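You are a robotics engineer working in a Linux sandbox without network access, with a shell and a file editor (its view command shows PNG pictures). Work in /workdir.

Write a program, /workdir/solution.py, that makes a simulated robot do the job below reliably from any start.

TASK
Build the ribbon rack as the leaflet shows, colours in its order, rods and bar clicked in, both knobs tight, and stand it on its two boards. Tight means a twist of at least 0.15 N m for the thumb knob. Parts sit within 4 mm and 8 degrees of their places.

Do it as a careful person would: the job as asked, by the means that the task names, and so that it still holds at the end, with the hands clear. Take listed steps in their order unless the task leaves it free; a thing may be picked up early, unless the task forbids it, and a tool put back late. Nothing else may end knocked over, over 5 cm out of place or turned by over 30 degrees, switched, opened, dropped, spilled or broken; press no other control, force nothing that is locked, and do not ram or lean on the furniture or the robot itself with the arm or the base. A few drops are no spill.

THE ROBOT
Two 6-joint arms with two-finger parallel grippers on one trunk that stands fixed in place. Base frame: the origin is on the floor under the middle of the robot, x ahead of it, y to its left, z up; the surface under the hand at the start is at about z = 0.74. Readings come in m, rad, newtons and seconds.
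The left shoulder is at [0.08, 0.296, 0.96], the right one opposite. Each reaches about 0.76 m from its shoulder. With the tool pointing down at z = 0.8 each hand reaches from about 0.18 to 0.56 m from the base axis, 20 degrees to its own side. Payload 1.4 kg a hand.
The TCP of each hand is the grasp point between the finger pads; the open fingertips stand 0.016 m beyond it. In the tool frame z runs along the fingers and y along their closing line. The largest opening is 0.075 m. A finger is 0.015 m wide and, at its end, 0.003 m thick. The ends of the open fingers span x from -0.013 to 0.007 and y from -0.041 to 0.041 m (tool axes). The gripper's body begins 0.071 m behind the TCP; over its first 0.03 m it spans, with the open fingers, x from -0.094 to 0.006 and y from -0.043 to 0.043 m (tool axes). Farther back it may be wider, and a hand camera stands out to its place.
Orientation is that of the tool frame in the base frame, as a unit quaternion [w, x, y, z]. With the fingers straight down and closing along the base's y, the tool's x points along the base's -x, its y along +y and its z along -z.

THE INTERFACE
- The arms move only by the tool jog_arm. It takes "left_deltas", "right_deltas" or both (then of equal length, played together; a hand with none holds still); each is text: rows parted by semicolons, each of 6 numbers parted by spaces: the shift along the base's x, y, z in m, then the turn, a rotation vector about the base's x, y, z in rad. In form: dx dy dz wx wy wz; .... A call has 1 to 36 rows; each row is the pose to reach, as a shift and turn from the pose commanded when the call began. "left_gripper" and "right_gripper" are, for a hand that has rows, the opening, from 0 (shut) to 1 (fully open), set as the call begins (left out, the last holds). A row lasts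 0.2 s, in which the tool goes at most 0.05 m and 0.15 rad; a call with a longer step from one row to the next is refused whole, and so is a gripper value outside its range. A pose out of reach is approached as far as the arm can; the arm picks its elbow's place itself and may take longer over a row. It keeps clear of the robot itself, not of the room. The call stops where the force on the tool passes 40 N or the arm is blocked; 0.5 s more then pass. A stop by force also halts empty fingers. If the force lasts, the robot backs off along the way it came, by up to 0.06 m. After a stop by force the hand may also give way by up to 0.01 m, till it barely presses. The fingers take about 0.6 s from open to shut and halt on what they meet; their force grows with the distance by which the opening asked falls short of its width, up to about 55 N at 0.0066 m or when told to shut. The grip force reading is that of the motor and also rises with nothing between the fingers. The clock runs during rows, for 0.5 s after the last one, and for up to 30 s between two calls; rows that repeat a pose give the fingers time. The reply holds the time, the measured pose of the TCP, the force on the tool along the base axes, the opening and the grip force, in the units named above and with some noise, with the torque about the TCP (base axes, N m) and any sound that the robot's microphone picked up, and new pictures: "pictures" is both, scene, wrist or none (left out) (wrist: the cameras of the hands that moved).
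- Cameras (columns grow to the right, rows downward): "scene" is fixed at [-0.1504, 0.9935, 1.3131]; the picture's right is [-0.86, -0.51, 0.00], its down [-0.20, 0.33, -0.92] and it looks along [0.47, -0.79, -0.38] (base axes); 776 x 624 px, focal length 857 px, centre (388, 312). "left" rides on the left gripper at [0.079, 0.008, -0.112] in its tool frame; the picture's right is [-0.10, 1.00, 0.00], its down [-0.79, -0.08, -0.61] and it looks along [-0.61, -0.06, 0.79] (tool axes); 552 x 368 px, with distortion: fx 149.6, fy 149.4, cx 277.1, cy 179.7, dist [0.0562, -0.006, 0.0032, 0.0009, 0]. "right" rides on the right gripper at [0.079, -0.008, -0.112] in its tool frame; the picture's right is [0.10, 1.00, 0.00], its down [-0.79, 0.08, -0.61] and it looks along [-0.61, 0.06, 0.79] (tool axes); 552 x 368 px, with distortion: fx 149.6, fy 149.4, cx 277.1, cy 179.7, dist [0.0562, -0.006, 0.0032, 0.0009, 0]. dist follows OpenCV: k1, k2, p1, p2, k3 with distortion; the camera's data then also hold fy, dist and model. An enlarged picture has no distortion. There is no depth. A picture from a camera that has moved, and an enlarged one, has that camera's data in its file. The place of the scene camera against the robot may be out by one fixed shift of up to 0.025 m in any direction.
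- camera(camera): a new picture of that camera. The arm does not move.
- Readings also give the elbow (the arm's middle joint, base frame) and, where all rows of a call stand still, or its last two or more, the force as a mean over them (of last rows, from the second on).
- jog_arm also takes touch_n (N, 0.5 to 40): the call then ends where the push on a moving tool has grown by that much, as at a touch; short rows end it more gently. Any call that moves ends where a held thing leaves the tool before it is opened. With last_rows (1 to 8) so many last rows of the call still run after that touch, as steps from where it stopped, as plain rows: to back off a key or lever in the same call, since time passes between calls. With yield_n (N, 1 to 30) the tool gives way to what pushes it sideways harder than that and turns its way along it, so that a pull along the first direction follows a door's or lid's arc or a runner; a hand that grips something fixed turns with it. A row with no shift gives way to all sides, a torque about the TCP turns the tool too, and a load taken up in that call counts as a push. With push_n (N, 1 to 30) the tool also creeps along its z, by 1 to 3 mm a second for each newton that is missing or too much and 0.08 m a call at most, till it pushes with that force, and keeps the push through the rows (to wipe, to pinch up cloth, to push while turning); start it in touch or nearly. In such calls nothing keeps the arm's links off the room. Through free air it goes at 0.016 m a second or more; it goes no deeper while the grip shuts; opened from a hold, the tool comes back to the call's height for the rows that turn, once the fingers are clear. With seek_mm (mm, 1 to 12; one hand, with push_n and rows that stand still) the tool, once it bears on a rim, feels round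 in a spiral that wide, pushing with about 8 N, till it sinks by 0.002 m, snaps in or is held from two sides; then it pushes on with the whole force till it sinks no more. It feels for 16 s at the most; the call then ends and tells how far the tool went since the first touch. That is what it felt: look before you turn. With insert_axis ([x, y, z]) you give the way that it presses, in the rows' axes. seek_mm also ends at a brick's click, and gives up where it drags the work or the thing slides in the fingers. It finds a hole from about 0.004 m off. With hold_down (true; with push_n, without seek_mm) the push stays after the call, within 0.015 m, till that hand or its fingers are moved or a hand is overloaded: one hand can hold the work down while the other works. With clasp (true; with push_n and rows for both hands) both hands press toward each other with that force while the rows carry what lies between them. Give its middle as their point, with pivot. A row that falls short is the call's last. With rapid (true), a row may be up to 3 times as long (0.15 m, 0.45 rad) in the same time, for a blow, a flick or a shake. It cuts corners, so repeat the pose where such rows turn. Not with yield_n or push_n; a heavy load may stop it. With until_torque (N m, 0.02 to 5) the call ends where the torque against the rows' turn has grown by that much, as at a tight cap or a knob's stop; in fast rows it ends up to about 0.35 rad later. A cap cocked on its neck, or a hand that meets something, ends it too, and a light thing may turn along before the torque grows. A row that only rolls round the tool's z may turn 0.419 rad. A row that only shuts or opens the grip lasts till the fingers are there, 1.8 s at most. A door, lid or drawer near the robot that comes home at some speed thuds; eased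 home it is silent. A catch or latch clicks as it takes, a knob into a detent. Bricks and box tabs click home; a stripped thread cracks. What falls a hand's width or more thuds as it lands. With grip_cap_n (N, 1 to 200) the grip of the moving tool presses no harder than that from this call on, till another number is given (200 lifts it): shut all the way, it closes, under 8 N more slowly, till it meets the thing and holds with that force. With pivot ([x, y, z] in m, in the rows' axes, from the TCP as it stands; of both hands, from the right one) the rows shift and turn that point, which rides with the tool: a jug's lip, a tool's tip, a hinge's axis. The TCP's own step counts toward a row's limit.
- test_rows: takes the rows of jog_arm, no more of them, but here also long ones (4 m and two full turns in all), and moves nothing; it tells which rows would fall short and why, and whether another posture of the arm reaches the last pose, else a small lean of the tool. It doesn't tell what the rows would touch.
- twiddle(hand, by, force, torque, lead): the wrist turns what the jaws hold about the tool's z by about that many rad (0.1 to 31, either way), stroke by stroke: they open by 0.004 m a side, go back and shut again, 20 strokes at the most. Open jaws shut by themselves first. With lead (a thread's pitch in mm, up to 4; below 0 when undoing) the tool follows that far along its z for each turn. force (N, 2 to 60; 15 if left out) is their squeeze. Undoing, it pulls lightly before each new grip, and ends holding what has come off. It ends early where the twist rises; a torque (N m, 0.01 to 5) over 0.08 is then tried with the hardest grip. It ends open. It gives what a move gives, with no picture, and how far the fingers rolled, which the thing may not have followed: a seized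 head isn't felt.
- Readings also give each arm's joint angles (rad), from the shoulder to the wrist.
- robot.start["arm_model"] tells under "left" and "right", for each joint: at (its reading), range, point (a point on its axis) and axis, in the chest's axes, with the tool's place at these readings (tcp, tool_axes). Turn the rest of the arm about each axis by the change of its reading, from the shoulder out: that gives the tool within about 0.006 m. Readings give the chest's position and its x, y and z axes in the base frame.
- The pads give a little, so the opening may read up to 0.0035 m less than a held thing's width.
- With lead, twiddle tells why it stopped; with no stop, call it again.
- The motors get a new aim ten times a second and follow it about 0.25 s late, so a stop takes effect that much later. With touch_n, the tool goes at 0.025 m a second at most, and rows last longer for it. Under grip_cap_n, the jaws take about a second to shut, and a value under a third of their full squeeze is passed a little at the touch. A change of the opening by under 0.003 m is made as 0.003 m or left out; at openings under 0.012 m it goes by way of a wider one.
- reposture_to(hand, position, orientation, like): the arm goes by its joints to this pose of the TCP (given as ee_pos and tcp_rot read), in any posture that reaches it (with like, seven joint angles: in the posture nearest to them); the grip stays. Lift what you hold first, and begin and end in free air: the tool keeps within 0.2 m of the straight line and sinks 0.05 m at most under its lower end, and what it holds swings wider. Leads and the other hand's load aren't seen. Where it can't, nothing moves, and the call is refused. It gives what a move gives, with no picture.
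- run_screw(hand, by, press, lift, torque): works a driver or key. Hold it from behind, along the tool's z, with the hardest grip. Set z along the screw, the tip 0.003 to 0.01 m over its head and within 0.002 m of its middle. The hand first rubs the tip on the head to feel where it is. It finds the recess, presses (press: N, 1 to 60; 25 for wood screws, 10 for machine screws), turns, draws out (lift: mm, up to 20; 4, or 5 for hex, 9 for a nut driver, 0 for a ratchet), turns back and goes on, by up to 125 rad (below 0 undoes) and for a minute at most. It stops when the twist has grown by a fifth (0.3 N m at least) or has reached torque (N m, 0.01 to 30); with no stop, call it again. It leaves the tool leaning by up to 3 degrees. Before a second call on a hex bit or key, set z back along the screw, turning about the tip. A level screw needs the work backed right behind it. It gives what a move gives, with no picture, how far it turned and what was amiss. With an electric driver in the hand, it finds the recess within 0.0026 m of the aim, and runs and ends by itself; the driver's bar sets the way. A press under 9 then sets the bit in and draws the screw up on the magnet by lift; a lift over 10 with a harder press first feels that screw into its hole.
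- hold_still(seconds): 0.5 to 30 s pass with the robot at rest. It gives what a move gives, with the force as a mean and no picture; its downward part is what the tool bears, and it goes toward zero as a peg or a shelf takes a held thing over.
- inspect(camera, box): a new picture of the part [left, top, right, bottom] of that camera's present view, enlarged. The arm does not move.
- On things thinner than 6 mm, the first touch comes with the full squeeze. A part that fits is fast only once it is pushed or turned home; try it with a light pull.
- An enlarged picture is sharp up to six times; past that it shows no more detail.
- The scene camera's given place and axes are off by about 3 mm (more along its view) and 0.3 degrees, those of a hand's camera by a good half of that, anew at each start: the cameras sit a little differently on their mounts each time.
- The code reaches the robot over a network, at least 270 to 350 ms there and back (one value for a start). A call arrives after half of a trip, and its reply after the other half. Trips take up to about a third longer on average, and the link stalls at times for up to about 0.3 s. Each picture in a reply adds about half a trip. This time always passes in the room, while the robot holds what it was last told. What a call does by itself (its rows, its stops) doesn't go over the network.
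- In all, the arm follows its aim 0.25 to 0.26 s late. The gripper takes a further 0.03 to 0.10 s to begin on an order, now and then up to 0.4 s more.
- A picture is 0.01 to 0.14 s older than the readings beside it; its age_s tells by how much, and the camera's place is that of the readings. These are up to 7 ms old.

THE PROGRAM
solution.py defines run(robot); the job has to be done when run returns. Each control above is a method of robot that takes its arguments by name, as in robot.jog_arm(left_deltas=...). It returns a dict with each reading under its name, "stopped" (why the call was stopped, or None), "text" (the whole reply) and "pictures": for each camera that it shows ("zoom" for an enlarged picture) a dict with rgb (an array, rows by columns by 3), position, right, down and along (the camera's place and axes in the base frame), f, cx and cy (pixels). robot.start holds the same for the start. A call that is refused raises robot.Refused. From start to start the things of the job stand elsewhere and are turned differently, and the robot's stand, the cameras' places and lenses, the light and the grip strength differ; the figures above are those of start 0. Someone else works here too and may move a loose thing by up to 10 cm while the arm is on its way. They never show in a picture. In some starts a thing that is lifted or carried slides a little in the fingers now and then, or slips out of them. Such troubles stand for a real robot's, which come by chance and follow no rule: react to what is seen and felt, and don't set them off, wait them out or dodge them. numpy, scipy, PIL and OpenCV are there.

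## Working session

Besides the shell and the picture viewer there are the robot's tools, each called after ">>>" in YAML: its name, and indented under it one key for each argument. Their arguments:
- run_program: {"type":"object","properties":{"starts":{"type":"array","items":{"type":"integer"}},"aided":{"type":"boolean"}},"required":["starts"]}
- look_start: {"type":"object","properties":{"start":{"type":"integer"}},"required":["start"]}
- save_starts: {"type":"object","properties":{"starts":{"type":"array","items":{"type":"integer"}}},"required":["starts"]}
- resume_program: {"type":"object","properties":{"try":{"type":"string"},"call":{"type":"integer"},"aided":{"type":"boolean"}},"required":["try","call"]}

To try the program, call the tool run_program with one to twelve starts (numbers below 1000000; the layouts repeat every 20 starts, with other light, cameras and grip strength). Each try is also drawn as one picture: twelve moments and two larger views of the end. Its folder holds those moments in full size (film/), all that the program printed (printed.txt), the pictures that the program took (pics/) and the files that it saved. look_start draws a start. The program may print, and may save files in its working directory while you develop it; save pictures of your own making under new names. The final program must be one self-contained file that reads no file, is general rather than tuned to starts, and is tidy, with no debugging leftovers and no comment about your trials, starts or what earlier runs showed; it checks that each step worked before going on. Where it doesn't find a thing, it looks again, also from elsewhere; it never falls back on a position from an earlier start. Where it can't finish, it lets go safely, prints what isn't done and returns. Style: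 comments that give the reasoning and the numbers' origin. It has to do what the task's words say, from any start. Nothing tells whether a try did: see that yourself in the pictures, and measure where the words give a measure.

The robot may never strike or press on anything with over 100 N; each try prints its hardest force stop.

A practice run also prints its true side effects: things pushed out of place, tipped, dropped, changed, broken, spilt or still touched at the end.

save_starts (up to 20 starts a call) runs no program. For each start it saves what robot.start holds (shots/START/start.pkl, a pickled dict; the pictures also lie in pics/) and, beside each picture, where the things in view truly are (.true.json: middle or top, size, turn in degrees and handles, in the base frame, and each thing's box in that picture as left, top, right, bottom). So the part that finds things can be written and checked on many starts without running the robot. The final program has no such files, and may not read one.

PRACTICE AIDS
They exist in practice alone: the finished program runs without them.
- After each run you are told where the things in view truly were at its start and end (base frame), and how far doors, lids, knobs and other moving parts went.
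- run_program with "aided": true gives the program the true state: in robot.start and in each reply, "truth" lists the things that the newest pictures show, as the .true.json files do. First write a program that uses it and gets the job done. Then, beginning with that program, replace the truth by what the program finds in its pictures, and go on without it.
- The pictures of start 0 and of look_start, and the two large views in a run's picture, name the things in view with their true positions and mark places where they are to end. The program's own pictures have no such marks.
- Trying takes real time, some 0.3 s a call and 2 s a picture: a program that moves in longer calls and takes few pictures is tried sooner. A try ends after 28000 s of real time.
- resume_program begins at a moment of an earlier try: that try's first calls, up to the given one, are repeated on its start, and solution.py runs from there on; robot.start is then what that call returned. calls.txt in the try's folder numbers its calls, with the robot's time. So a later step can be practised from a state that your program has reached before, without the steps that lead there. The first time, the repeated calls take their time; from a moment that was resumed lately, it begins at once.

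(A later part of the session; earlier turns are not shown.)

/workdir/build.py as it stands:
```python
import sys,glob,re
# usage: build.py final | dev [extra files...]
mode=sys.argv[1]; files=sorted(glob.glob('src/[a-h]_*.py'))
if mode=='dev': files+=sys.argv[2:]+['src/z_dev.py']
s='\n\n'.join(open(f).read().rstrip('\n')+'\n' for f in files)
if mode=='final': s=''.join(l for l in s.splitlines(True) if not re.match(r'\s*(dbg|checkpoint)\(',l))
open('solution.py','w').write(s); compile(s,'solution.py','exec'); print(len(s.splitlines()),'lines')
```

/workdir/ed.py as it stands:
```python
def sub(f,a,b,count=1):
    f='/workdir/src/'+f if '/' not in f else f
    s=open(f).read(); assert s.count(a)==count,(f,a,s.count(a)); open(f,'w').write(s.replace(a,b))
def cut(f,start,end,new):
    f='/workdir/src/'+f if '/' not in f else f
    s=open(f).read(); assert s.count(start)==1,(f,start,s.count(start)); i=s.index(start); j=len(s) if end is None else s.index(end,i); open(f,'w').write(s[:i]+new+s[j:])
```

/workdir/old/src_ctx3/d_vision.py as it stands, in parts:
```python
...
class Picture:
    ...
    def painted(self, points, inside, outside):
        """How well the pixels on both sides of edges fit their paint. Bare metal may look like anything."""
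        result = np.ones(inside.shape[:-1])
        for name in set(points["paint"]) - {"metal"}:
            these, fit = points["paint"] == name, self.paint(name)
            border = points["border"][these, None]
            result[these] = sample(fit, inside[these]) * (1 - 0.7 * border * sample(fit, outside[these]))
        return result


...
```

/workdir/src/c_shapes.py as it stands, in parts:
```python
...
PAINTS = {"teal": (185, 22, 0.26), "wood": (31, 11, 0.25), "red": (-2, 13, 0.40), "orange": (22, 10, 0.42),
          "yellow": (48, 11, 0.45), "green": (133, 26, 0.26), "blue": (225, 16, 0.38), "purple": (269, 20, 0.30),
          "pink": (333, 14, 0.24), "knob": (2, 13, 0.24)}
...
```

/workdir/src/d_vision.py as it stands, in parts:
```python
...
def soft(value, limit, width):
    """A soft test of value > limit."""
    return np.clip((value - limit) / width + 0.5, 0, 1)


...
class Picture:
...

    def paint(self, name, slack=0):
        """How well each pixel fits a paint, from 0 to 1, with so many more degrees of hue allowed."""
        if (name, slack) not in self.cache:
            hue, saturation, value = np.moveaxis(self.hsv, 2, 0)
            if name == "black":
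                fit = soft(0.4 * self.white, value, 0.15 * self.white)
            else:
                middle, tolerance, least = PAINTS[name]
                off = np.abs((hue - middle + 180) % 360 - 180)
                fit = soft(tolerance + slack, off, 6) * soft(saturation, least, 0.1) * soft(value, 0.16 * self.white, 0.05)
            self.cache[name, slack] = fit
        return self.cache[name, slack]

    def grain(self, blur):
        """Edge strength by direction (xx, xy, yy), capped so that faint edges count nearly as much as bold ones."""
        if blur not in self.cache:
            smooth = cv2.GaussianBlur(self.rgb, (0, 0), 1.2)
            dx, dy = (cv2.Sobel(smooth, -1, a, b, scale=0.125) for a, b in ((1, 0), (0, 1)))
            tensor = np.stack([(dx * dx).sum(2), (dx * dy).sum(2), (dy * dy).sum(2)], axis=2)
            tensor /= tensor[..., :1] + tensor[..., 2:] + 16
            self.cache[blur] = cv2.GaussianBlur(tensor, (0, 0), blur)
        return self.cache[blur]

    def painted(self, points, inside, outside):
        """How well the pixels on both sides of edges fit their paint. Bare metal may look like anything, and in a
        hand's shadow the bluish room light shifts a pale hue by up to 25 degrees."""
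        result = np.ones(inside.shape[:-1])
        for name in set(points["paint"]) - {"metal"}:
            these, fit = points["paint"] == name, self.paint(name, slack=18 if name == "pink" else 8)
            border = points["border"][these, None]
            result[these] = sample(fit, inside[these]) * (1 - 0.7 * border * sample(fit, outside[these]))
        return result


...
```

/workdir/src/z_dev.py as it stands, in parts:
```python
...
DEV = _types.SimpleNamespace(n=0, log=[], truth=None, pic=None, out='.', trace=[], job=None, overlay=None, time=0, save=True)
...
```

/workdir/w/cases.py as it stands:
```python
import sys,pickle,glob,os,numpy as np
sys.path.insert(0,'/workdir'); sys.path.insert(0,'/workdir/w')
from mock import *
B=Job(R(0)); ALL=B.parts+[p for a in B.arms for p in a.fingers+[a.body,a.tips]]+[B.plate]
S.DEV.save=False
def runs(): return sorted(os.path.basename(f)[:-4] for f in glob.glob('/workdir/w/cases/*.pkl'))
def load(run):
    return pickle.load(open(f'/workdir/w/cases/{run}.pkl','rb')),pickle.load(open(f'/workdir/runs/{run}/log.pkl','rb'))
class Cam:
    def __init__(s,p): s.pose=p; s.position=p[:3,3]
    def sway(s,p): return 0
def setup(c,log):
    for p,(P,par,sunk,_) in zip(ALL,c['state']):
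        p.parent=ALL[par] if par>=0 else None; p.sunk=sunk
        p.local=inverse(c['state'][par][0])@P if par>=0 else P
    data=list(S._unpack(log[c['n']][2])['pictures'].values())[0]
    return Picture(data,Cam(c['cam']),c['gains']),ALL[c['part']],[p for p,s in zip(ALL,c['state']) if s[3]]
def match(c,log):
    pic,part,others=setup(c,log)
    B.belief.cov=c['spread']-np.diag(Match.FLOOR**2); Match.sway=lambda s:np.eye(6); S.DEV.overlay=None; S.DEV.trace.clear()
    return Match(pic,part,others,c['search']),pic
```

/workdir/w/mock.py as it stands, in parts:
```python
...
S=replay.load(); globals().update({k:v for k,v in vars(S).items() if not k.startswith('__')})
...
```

```bash
cd /workdir && cat > w/e2.py <<'E'
import sys; sys.path.insert(0,'/workdir')
from ed import *
cut('d_vision.py','    def paint(self','    def grain(','''    def paint(self, name, lenient=False):
        """How well each pixel fits a paint, from 0 to 1. The lenient test allows for a hand's shadow: there all is very
        dark, so that black is only what is darker than its neighbours, and the bluish room light shifts a pale hue by
        up to 25 degrees."""
        if (name, lenient) not in self.cache:
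            hue, saturation, value = np.moveaxis(self.hsv, 2, 0)
            value = value / self.white
            if name == "black":
                limit = np.minimum(0.4, 1.5 * cv2.erode(value, np.ones((17, 17))) + 0.07) if lenient else 0.4
                fit = soft(limit, value, 0.35 * limit)
            else:
                middle, tolerance, least = PAINTS[name]
                tolerance += lenient * (18 if name == "pink" else 8)
                off = np.abs((hue - middle + 180) % 360 - 180)
                fit = soft(tolerance, off, 6) * soft(saturation, least, 0.1) * soft(value, 0.04 if lenient else 0.16, 0.05)
            self.cache[name, lenient] = fit
        return self.cache[name, lenient]

''')
sub('d_vision.py','''Bare metal may look like anything, and in a
        hand's shadow the bluish room light shifts a pale hue by up to 25 degrees."""''','''Bare metal may look like anything."""''')
sub('d_vision.py','''self.paint(name, slack=18 if name == "pink" else 8)''','''self.paint(name, lenient=True)''')
E
python w/e2.py; python build.py dev; cat > w/reg.py <<'E'
from cases import *
import collections,multiprocessing as mp
pat=sys.argv[1] if len(sys.argv)>1 else ''
def one(r):
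    C,log=load(r); out=[]
    for c in C:
        if pat in c['name'] and c['count']>=10:
            m,_=match(c,log); d=m.twist-c['twist']
            out.append((r,c['n'],c['name'],c['held'],c['q'],m.quality,np.linalg.norm(d[:3])*1e3,np.degrees(np.linalg.norm(d[3:5])),c['count'],c['surprise'],getattr(m,'surprise',0)))
    return out
with mp.Pool(2) as p: A=sum(p.map(one,runs()),[])
pickle.dump(A,open('reg.pkl','wb'))
D=collections.defaultdict(list)
for a in A: D[a[2],a[3]].append(a[4:6]+a[9:11])
for k,v in sorted(D.items()):
    v=np.array(v); print('%-14s %d %4d'%(*k,len(v)),'old',np.percentile(v[:,0],[2,10,50]),'new',np.percentile(v[:,1],[2,10,50]),'fails',(v[:,0]<.6).sum(),(v[:,1]<.6).sum(),'surprise>2',((v[:,2]>2)&(v[:,0]>=.6)).sum(),((v[:,3]>2)&(v[:,1]>=.6)).sum())
for a in A:
    if a[8]>40 and max(a[4:6])>=.6 and (a[6]>.6 or a[5]<.6): print('%s %d %s %d q %.2f>%.2f d %.1fmm %.1fdeg n %d s %.1f>%.1f'%a)
E
cd w; time python reg.py
```

```text
1810 lines
black roll     0   43 old [0.71 0.82 0.93] new [0.46 0.63 0.92] fails 0 4 surprise>2 7 6
black roll     1   38 old [0.57 0.6  0.89] new [0.77 0.83 0.92] fails 4 0 surprise>2 5 0
blue roll      0   42 old [0.61 0.77 0.93] new [0.61 0.77 0.93] fails 1 1 surprise>2 0 0
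blue roll      1   29 old [0.73 0.83 0.93] new [0.78 0.84 0.93] fails 0 0 surprise>2 1 1
closing board  0   74 old [0.27 0.4  0.94] new [0.27 0.41 0.94] fails 9 9 surprise>2 2 2
closing board  1   24 old [0.84 0.85 0.94] new [0.84 0.85 0.94] fails 0 0 surprise>2 1 1
fingertips     1    1 old [1. 1. 1.] new [0. 0. 0.] fails 0 1 surprise>2 0 0
green roll     0   44 old [0.   0.8  0.92] new [0.   0.8  0.92] fails 3 3 surprise>2 2 2
green roll     1   37 old [0.31 0.34 0.82] new [0.85 0.86 0.91] fails 12 0 surprise>2 0 0
guide bar      0   64 old [0.54 0.73 0.84] new [0.54 0.73 0.84] fails 2 2 surprise>2 16 16
guide bar      1   28 old [0.77 0.83 0.9 ] new [0.77 0.83 0.9 ] fails 0 0 surprise>2 0 0
knob           0  100 old [0.6  0.75 0.87] new [0.6  0.73 0.87] fails 2 2 surprise>2 22 23
knob           1   20 old [0.92 0.94 0.97] new [0.95 0.95 0.98] fails 0 0 surprise>2 1 2
orange roll    0   35 old [0.9  0.92 0.94] new [0.9  0.92 0.94] fails 0 0 surprise>2 1 1
orange roll    1   28 old [0.81 0.85 0.92] new [0.81 0.85 0.92] fails 0 0 surprise>2 1 1
pink roll      0   41 old [0.89 0.92 0.95] new [0.89 0.92 0.95] fails 0 0 surprise>2 0 0
pink roll      1   28 old [0.79 0.82 0.93] new [0.79 0.82 0.93] fails 0 0 surprise>2 5 6
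purple roll    0   42 old [0.7  0.8  0.91] new [0.7  0.8  0.91] fails 0 0 surprise>2 0 0
purple roll    1   28 old [0.7  0.72 0.87] new [0.76 0.76 0.93] fails 0 0 surprise>2 0 1
rack           0   14 old [0.71 0.76 0.82] new [0.72 0.77 0.82] fails 0 0 surprise>2 1 1
rack           1    4 old [0.79 0.8  0.83] new [0.78 0.79 0.83] fails 0 0 surprise>2 0 0
red roll       0   28 old [0.91 0.92 0.93] new [0.91 0.92 0.93] fails 0 0 surprise>2 2 2
red roll       1   31 old [0.79 0.81 0.89] new [0.79 0.81 0.89] fails 0 0 surprise>2 0 0
rod            0  360 old [0.6  0.71 0.85] new [0.62 0.71 0.85] fails 8 6 surprise>2 71 65
rod            1   59 old [0.77 0.81 0.9 ] new [0.81 0.84 0.91] fails 0 0 surprise>2 3 4
teal board     0  785 old [0.41 0.66 0.82] new [0.4  0.66 0.82] fails 33 34 surprise>2 41 39
teal board     1   14 old [0.62 0.66 0.88] new [0.63 0.65 0.86] fails 0 0 surprise>2 0 0
yellow roll    0   47 old [0.04 0.87 0.93] new [0.04 0.87 0.93] fails 3 3 surprise>2 3 3
yellow roll    1   28 old [0.84 0.87 0.93] new [0.84 0.87 0.93] fails 0 0 surprise>2 0 0
018_start0 21 knob 0 q 0.81>1.00 d 1.5mm 0.1deg n 63 s 0.5>0.3
018_start0 22 knob 0 q 0.83>1.00 d 0.7mm 0.1deg n 74 s 0.7>0.6
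018_start0 82 rod 0 q 0.63>0.83 d 2.2mm 0.1deg n 173 s 2.1>0.8
018_start0 86 rod 1 q 0.87>0.90 d 2.5mm 0.9deg n 100 s 0.6>2.2
018_start0 88 rod 1 q 0.88>0.91 d 1.4mm 1.1deg n 98 s 0.3>1.8
018_start0 166 rod 0 q 0.68>0.85 d 1.1mm 0.1deg n 174 s 0.7>1.0
018_start0 169 rod 1 q 0.80>0.85 d 0.6mm 0.2deg n 113 s 0.4>0.7
018_start0 426 teal board 0 q 0.91>0.91 d 0.7mm 0.2deg n 45 s 0.9>0.4
018_start4 21 knob 0 q 0.84>0.99 d 0.9mm 0.2deg n 80 s 0.8>0.5
018_start4 77 rod 0 q 0.65>0.84 d 1.9mm 0.1deg n 171 s 2.5>1.3
018_start6 22 knob 0 q 0.76>0.96 d 1.3mm 0.2deg n 76 s 0.5>0.5
018_start6 23 knob 0 q 0.74>0.98 d 2.1mm 0.2deg n 106 s 1.2>0.4
018_start6 83 rod 1 q 0.88>0.90 d 1.1mm 0.1deg n 108 s 0.6>0.7
018_start6 85 rod 1 q 0.92>0.92 d 2.0mm 0.5deg n 111 s 0.6>0.9
018_start6 110 rod 0 q 0.69>0.88 d 0.6mm 0.1deg n 173 s 0.9>0.7
018_start6 113 rod 1 q 0.83>0.85 d 1.2mm 0.5deg n 108 s 0.9>1.0
018_start6 309 black roll 1 q 0.61>0.93 d 1.8mm 1.1deg n 236 s 2.4>0.0
018_start6 322 black roll 1 q 0.60>0.93 d 2.0mm 1.1deg n 234 s 1.2>1.5
018_start6 335 black roll 1 q 0.61>0.92 d 2.0mm 1.1deg n 235 s 1.1>1.7
023_start18 2 fingertips 1 q 1.00>0.00 d 1.4mm 0.2deg n 50 s 1.3>0.0
023_start18 29 teal board 0 q 0.63>0.59 d 0.1mm 0.0deg n 336 s 0.4>0.5
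023_start18 74 rod 0 q 0.80>0.85 d 0.8mm 0.0deg n 174 s 2.5>2.0
023_start18 78 rod 1 q 0.77>0.81 d 1.0mm 0.1deg n 106 s 0.9>1.4
023_start18 88 rod 0 q 0.76>0.75 d 1.4mm 1.1deg n 54 s 4.2>4.1
023_start18 114 rod 1 q 0.85>0.90 d 1.7mm 0.8deg n 99 s 1.8>1.2
023_start18 337 teal board 0 q 0.61>0.60 d 0.7mm 0.2deg n 364 s 1.2>0.6
023_start2 6 teal board 0 q 0.74>0.76 d 1.8mm 0.3deg n 255 s 1.5>1.7
023_start2 82 rod 0 q 0.68>0.86 d 2.2mm 0.1deg n 173 s 2.4>1.0
023_start2 88 rod 1 q 0.94>0.95 d 1.1mm 1.3deg n 98 s 0.5>1.9
023_start2 120 rod 1 q 0.87>0.95 d 1.3mm 1.2deg n 110 s 1.6>0.7
023_start5 81 rod 1 q 0.98>0.96 d 2.0mm 0.6deg n 96 s 1.2>0.5
023_start5 107 rod 0 q 0.63>0.86 d 2.1mm 0.2deg n 174 s 2.3>0.8
023_start9 80 rod 0 q 0.62>0.85 d 2.5mm 0.2deg n 181 s 2.4>0.9
023_start9 84 rod 1 q 0.79>0.82 d 0.8mm 0.4deg n 101 s 0.8>1.2
023_start9 110 rod 0 q 0.62>0.87 d 1.1mm 0.1deg n 175 s 1.2>1.1
023_start9 114 rod 1 q 0.93>0.93 d 0.9mm 0.2deg n 111 s 1.0>1.2
023_start9 116 rod 1 q 0.93>0.90 d 1.7mm 0.8deg n 115 s 0.6>0.8
023_start9 299 black roll 1 q 0.58>0.92 d 1.7mm 1.2deg n 234 s 2.3>0.1
023_start9 300 black roll 1 q 0.57>0.92 d 2.1mm 1.1deg n 237 s 0.4>0.0
023_start9 302 black roll 1 q 0.59>0.92 d 1.8mm 1.2deg n 237 s 2.4>0.1
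023_start9 303 black roll 1 q 0.58>0.92 d 2.3mm 1.2deg n 239 s 0.5>0.0
023_start9 305 black roll 1 q 0.60>0.92 d 1.8mm 1.2deg n 235 s 2.4>0.1
023_start9 569 teal board 0 q 0.91>0.96 d 0.6mm 0.1deg n 198 s 0.7>0.4
real	1m42.227s
user	3m5.584s
sys	0m0.862s
```

```bash
cd /workdir/w && cat > vw.py <<'E'
from cases import *
tiles=[]; cache={}
for a in sys.argv[2:]:
    r,n,name=a.split(':'); 
    if r not in cache: cache[r]=load(r)
    C,log=cache[r]
    c=[c for c in C if c['n']==int(n) and name in c['name']][0]; m,pic=match(c,log); im=S.DEV.overlay
    im=(255*(im/255.)**.7).astype(np.uint8)
    cv2.putText(im,'%s q%.2f>%.2f'%(a,c['q'],m.quality),(2,14),0,.5,(255,255,0)); tiles.append(im)
k=int(sys.argv[1]); tiles+=[tiles[0]*0]*(-len(tiles)%k)
cv2.imwrite('m.png',np.vstack([np.hstack(tiles[i:i+k]) for i in range(0,len(tiles),k)])[...,::-1])
E
python - <<'E'
import pickle
A=pickle.load(open('/workdir/w/reg.pkl','rb'))
for a in A:
    if a[2]=='black roll' and a[5]<.7: print(a[:6],a[8])
E
python vw.py 3 018_start0:86:rod 018_start0:82:rod 023_start18:88:rod 023_start18:29:teal 023_start18:337:teal 023_start2:6:teal
```

```text
('018_start0', 367, 'black roll', False, np.float64(0.8507890293371743), np.float64(0.5074127991066297)) 11
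('018_start6', 315, 'black roll', False, np.float64(0.8798982522283803), np.float64(0.48665003443110244)) 15
('018_start6', 329, 'black roll', False, np.float64(0.8571428571428569), np.float64(0.679156271519439)) 14
('018_start6', 341, 'black roll', False, np.float64(0.867815873976653), np.float64(0.6318498672532245)) 14
('023_start5', 317, 'black roll', False, np.float64(0.9282189605364879), np.float64(0.5024672762445859)) 11
('023_start5', 321, 'black roll', False, np.float64(0.7618063353672039), np.float64(0.31759155284372786)) 10
('023_start9', 312, 'black roll', False, np.float64(0.75), np.float64(0.625)) 16
```

View /workdir/w/m.png

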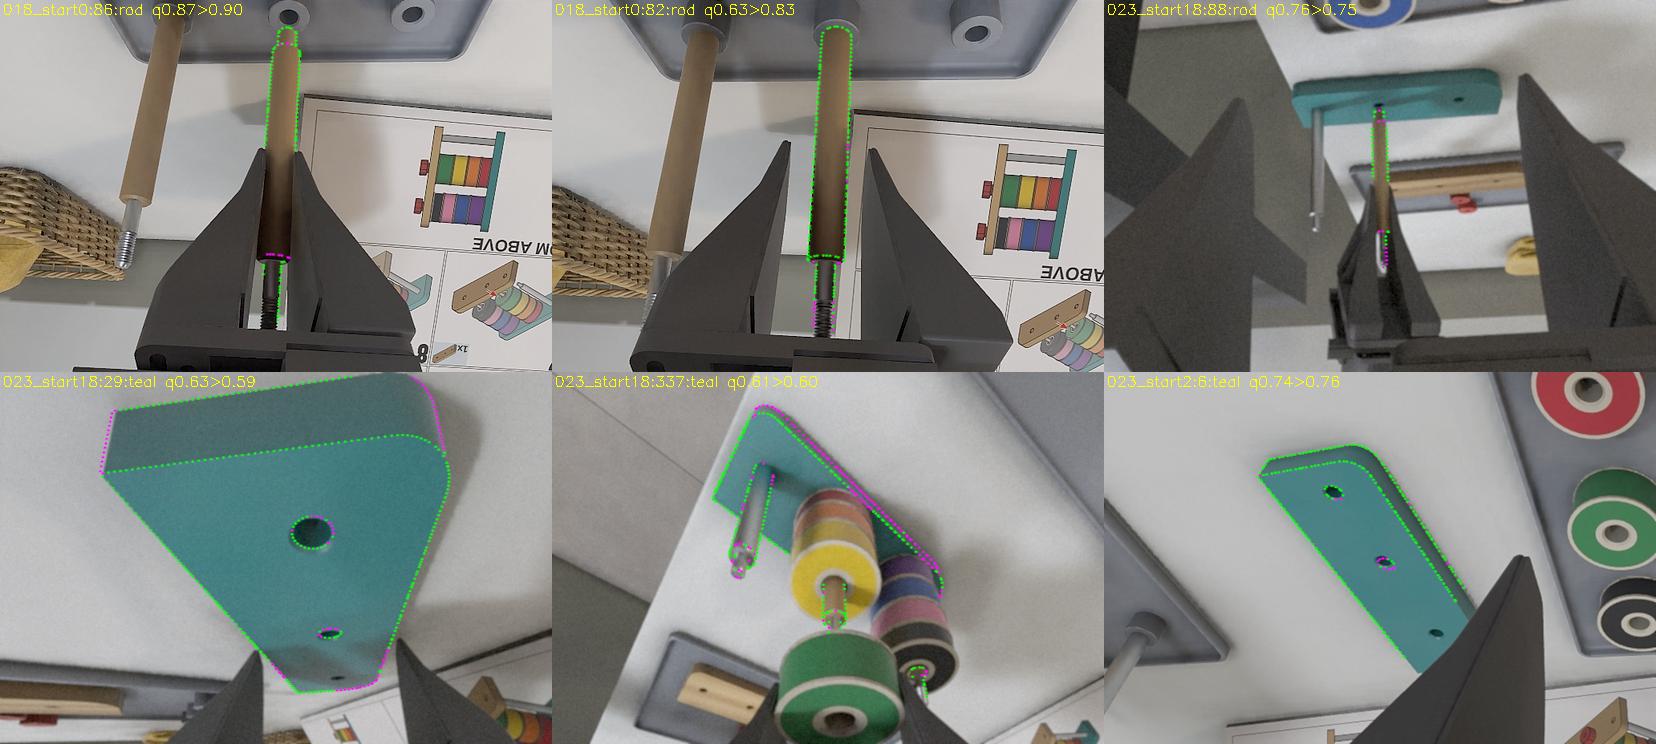

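```bash
cd /workdir && wc -l src/*.py && cat src/a_head.py src/b_belief.py
```

```text
  126 src/a_head.py
   87 src/b_belief.py
  188 src/c_shapes.py
  266 src/d_vision.py
  275 src/e_arm.py
  127 src/f_find.py
  141 src/g_plan.py
  490 src/h_job.py
  100 src/z_dev.py
 1800 total
"""Builds the ribbon rack and stands it up.

The arms' readings are off by degrees and millimetres, while the fits allow about one millimetre. So every part is
matched edge by edge in enlarged pictures of the hand cameras, and one Kalman filter learns from these matches where
the parts are, how they lie in the fingers and how each arm's readings err.
"""
from functools import partial
from itertools import groupby

import cv2
import numpy as np
from scipy.linalg import block_diag
from scipy.ndimage import gaussian_filter1d, map_coordinates
from scipy.spatial import ConvexHull
from scipy.spatial.transform import Rotation

MM = 0.001
DEG = np.pi / 180
UP = np.array([0.0, 0.0, 1.0])
TABLE = 0.74            # given; an error in it is taken up by the arms' estimated offsets
TRAY = TABLE + 4 * MM   # floor of both trays


class Mishap(Exception):
    """Something is not as it should be, so the present step has to be begun again."""


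class Trouble(Exception):
    """A step could not be done, even after trying again."""


# ---------------------------------------------------------------------------------------------------------------------
# Poses are 4 x 4 matrices. A twist is a small shift and turn (6 numbers) along the base axes.

def turn(vector):
    return Rotation.from_rotvec(vector).as_matrix()


def turn_of(matrix):
    return Rotation.from_matrix(matrix).as_rotvec()


def pose(position=(0, 0, 0), axes=None):
    result = np.eye(4)
    result[:3, 3] = position
    if axes is not None:
        result[:3, :3] = axes
    return result


def inverse(frame):
    return pose(-frame[:3, :3].T @ frame[:3, 3], frame[:3, :3].T)


def put(frame, points):
    return np.asarray(points) @ frame[:3, :3].T + frame[:3, 3]


def nudged(frame, twist):
    return pose(frame[:3, 3] + twist[:3], turn(twist[3:]) @ frame[:3, :3])


def shifted(frame, shift):
    return pose(frame[:3, 3] + shift, frame[:3, :3])


def swivelled(frame, point, vector):
    """A frame turned about an axis through a point."""
    return pose(point, turn(vector)) @ pose(np.negative(point)) @ frame


def twist_between(start, end):
    return np.r_[end[:3, 3] - start[:3, 3], turn_of(end[:3, :3] @ start[:3, :3].T)]


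def steps(start, end, stride):
    """Poses on the straight way from one to the other, at most `stride` and 0.12 rad apart."""
    leg = twist_between(start, end)
    count = int(np.ceil(max(np.linalg.norm(leg[:3]) / stride, np.linalg.norm(leg[3:]) / 0.12, 1)))
    return [nudged(start, leg * (step + 1) / count) for step in range(count)]


def lever(offset):
    """Matrix that restates a twist for a point that lies `offset` away."""
    result = np.eye(6)
    result[:3, 3:] = np.cross(np.eye(3), offset).T
    return result


def squared_up(matrix):
    """Nearest true rotation to a matrix of rounded axes."""
    left, _, right = np.linalg.svd(matrix)
    return left @ right


def unit(vectors):
    return vectors / np.maximum(np.linalg.norm(vectors, axis=-1, keepdims=True), 1e-12)


def wrapped(angle):
    return (angle + np.pi) % (2 * np.pi) - np.pi


def yaw_of(direction):
    return np.arctan2(direction[1], direction[0])


def angle_between(a, b):
    return np.arctan2(np.linalg.norm(np.cross(a, b)), np.dot(a, b))


def swing(start, end):
    """Shortest rotation that takes one direction to another."""
    return turn(unit(np.cross(start, end)) * angle_between(start, end))


def tool_axes(yaw, pitch=0.0):
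    """Fingers down, camera looking toward `yaw`; `pitch` leans the fingertips that way."""
    return turn(yaw * UP) @ turn([0, -pitch, 0]) @ np.diag([-1.0, 1.0, -1.0])


def doubt(across, along, tilt, spin):
    """Standard deviations of a pose in its own axes: mm across and along its z, degrees across and about its z."""
    return np.array([across * MM, across * MM, along * MM, tilt * DEG, tilt * DEG, spin * DEG])


# ---------------------------------------------------------------------------------------------------------------------
# What is known, and how well.

class Belief:
    """Kalman filter over the errors of all its members, which keep their own best estimates."""

    def __init__(self):
        self.cov = np.zeros((0, 0))
        self.members = []

    def enrol(self, member, sigma):
        """Makes room for a member's errors, and tells where."""
        self.cov = block_diag(self.cov, np.diag(np.square(sigma)))
        self.members.append(member)
        return slice(len(self.cov) - len(sigma), len(self.cov))

    def learn(self, observe):
        """Takes in a measurement. `observe` gives, at the present estimates, how the errors move the measured
        quantity, the measurement's inverse covariance, and that times what the estimates miss. First corrections are
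        too large for one straight step, so it is repeated."""
        total = np.zeros(len(self.cov))
        for _ in range(3):
            sway, weight, pull = observe()
            spread = self.cov @ sway.T
            gain = spread @ np.linalg.inv(np.eye(len(pull)) + weight @ sway @ spread)
            step = gain @ (pull + weight @ sway @ total) - total
            total += step
            for member in self.members:
                member.correct(step[member.slot])
        self.cov -= gain @ weight @ spread.T
        self.cov = (self.cov + self.cov.T) / 2


class Frame:
    """An uncertain pose that rides on a parent: an arm, another frame, or the table (None)."""

    def __init__(self, belief, parent=None, local=None, sigma=np.zeros(6)):
        self.belief = belief
        self.parent = parent
        self.local = pose() if local is None else local
        self.slot = belief.enrol(self, sigma)

    @property
    def pose(self):
        return self.local if self.parent is None else self.parent.pose @ self.local

    @property
    def position(self):
        return self.pose[:3, 3]

    @property
    def axis(self):
        return self.pose[:3, 2]

    def sway(self, point):
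        """How the filter's errors move this frame, as a twist at `point`."""
        result = np.zeros((6, len(self.belief.cov))) if self.parent is None else self.parent.sway(point)
        here = self.pose
        result[:, self.slot] += lever(point - here[:3, 3]) @ np.kron(np.eye(2), here[:3, :3])
        return result

    def correct(self, step):
        self.local = self.local @ pose(step[:3], turn(step[3:]))

    def loosen(self, sigma):
        """It may have moved by about this much since it was last seen."""
        self.belief.cov[self.slot, self.slot] += np.diag(np.square(sigma))

    def assume(self, parent, local, sigma):
        """Forgets the estimate and starts from this one."""
        self.parent, self.local = parent, local
        self.belief.cov[self.slot, :] = 0
        self.belief.cov[:, self.slot] = 0
        self.loosen(sigma)

    def attach(self, parent):
        """Rides on another parent from now on; what is known of its pose carries over."""
        here = self.pose
        sway = self.sway(here[:3, 3])
        if parent is not None:
            sway -= parent.sway(here[:3, 3])
        change = np.eye(len(self.belief.cov))
        change[self.slot] = np.kron(np.eye(2), here[:3, :3].T) @ sway
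        self.belief.cov = change @ self.belief.cov @ change.T
        self.parent, self.local = parent, here if parent is None else inverse(parent.pose) @ here
```

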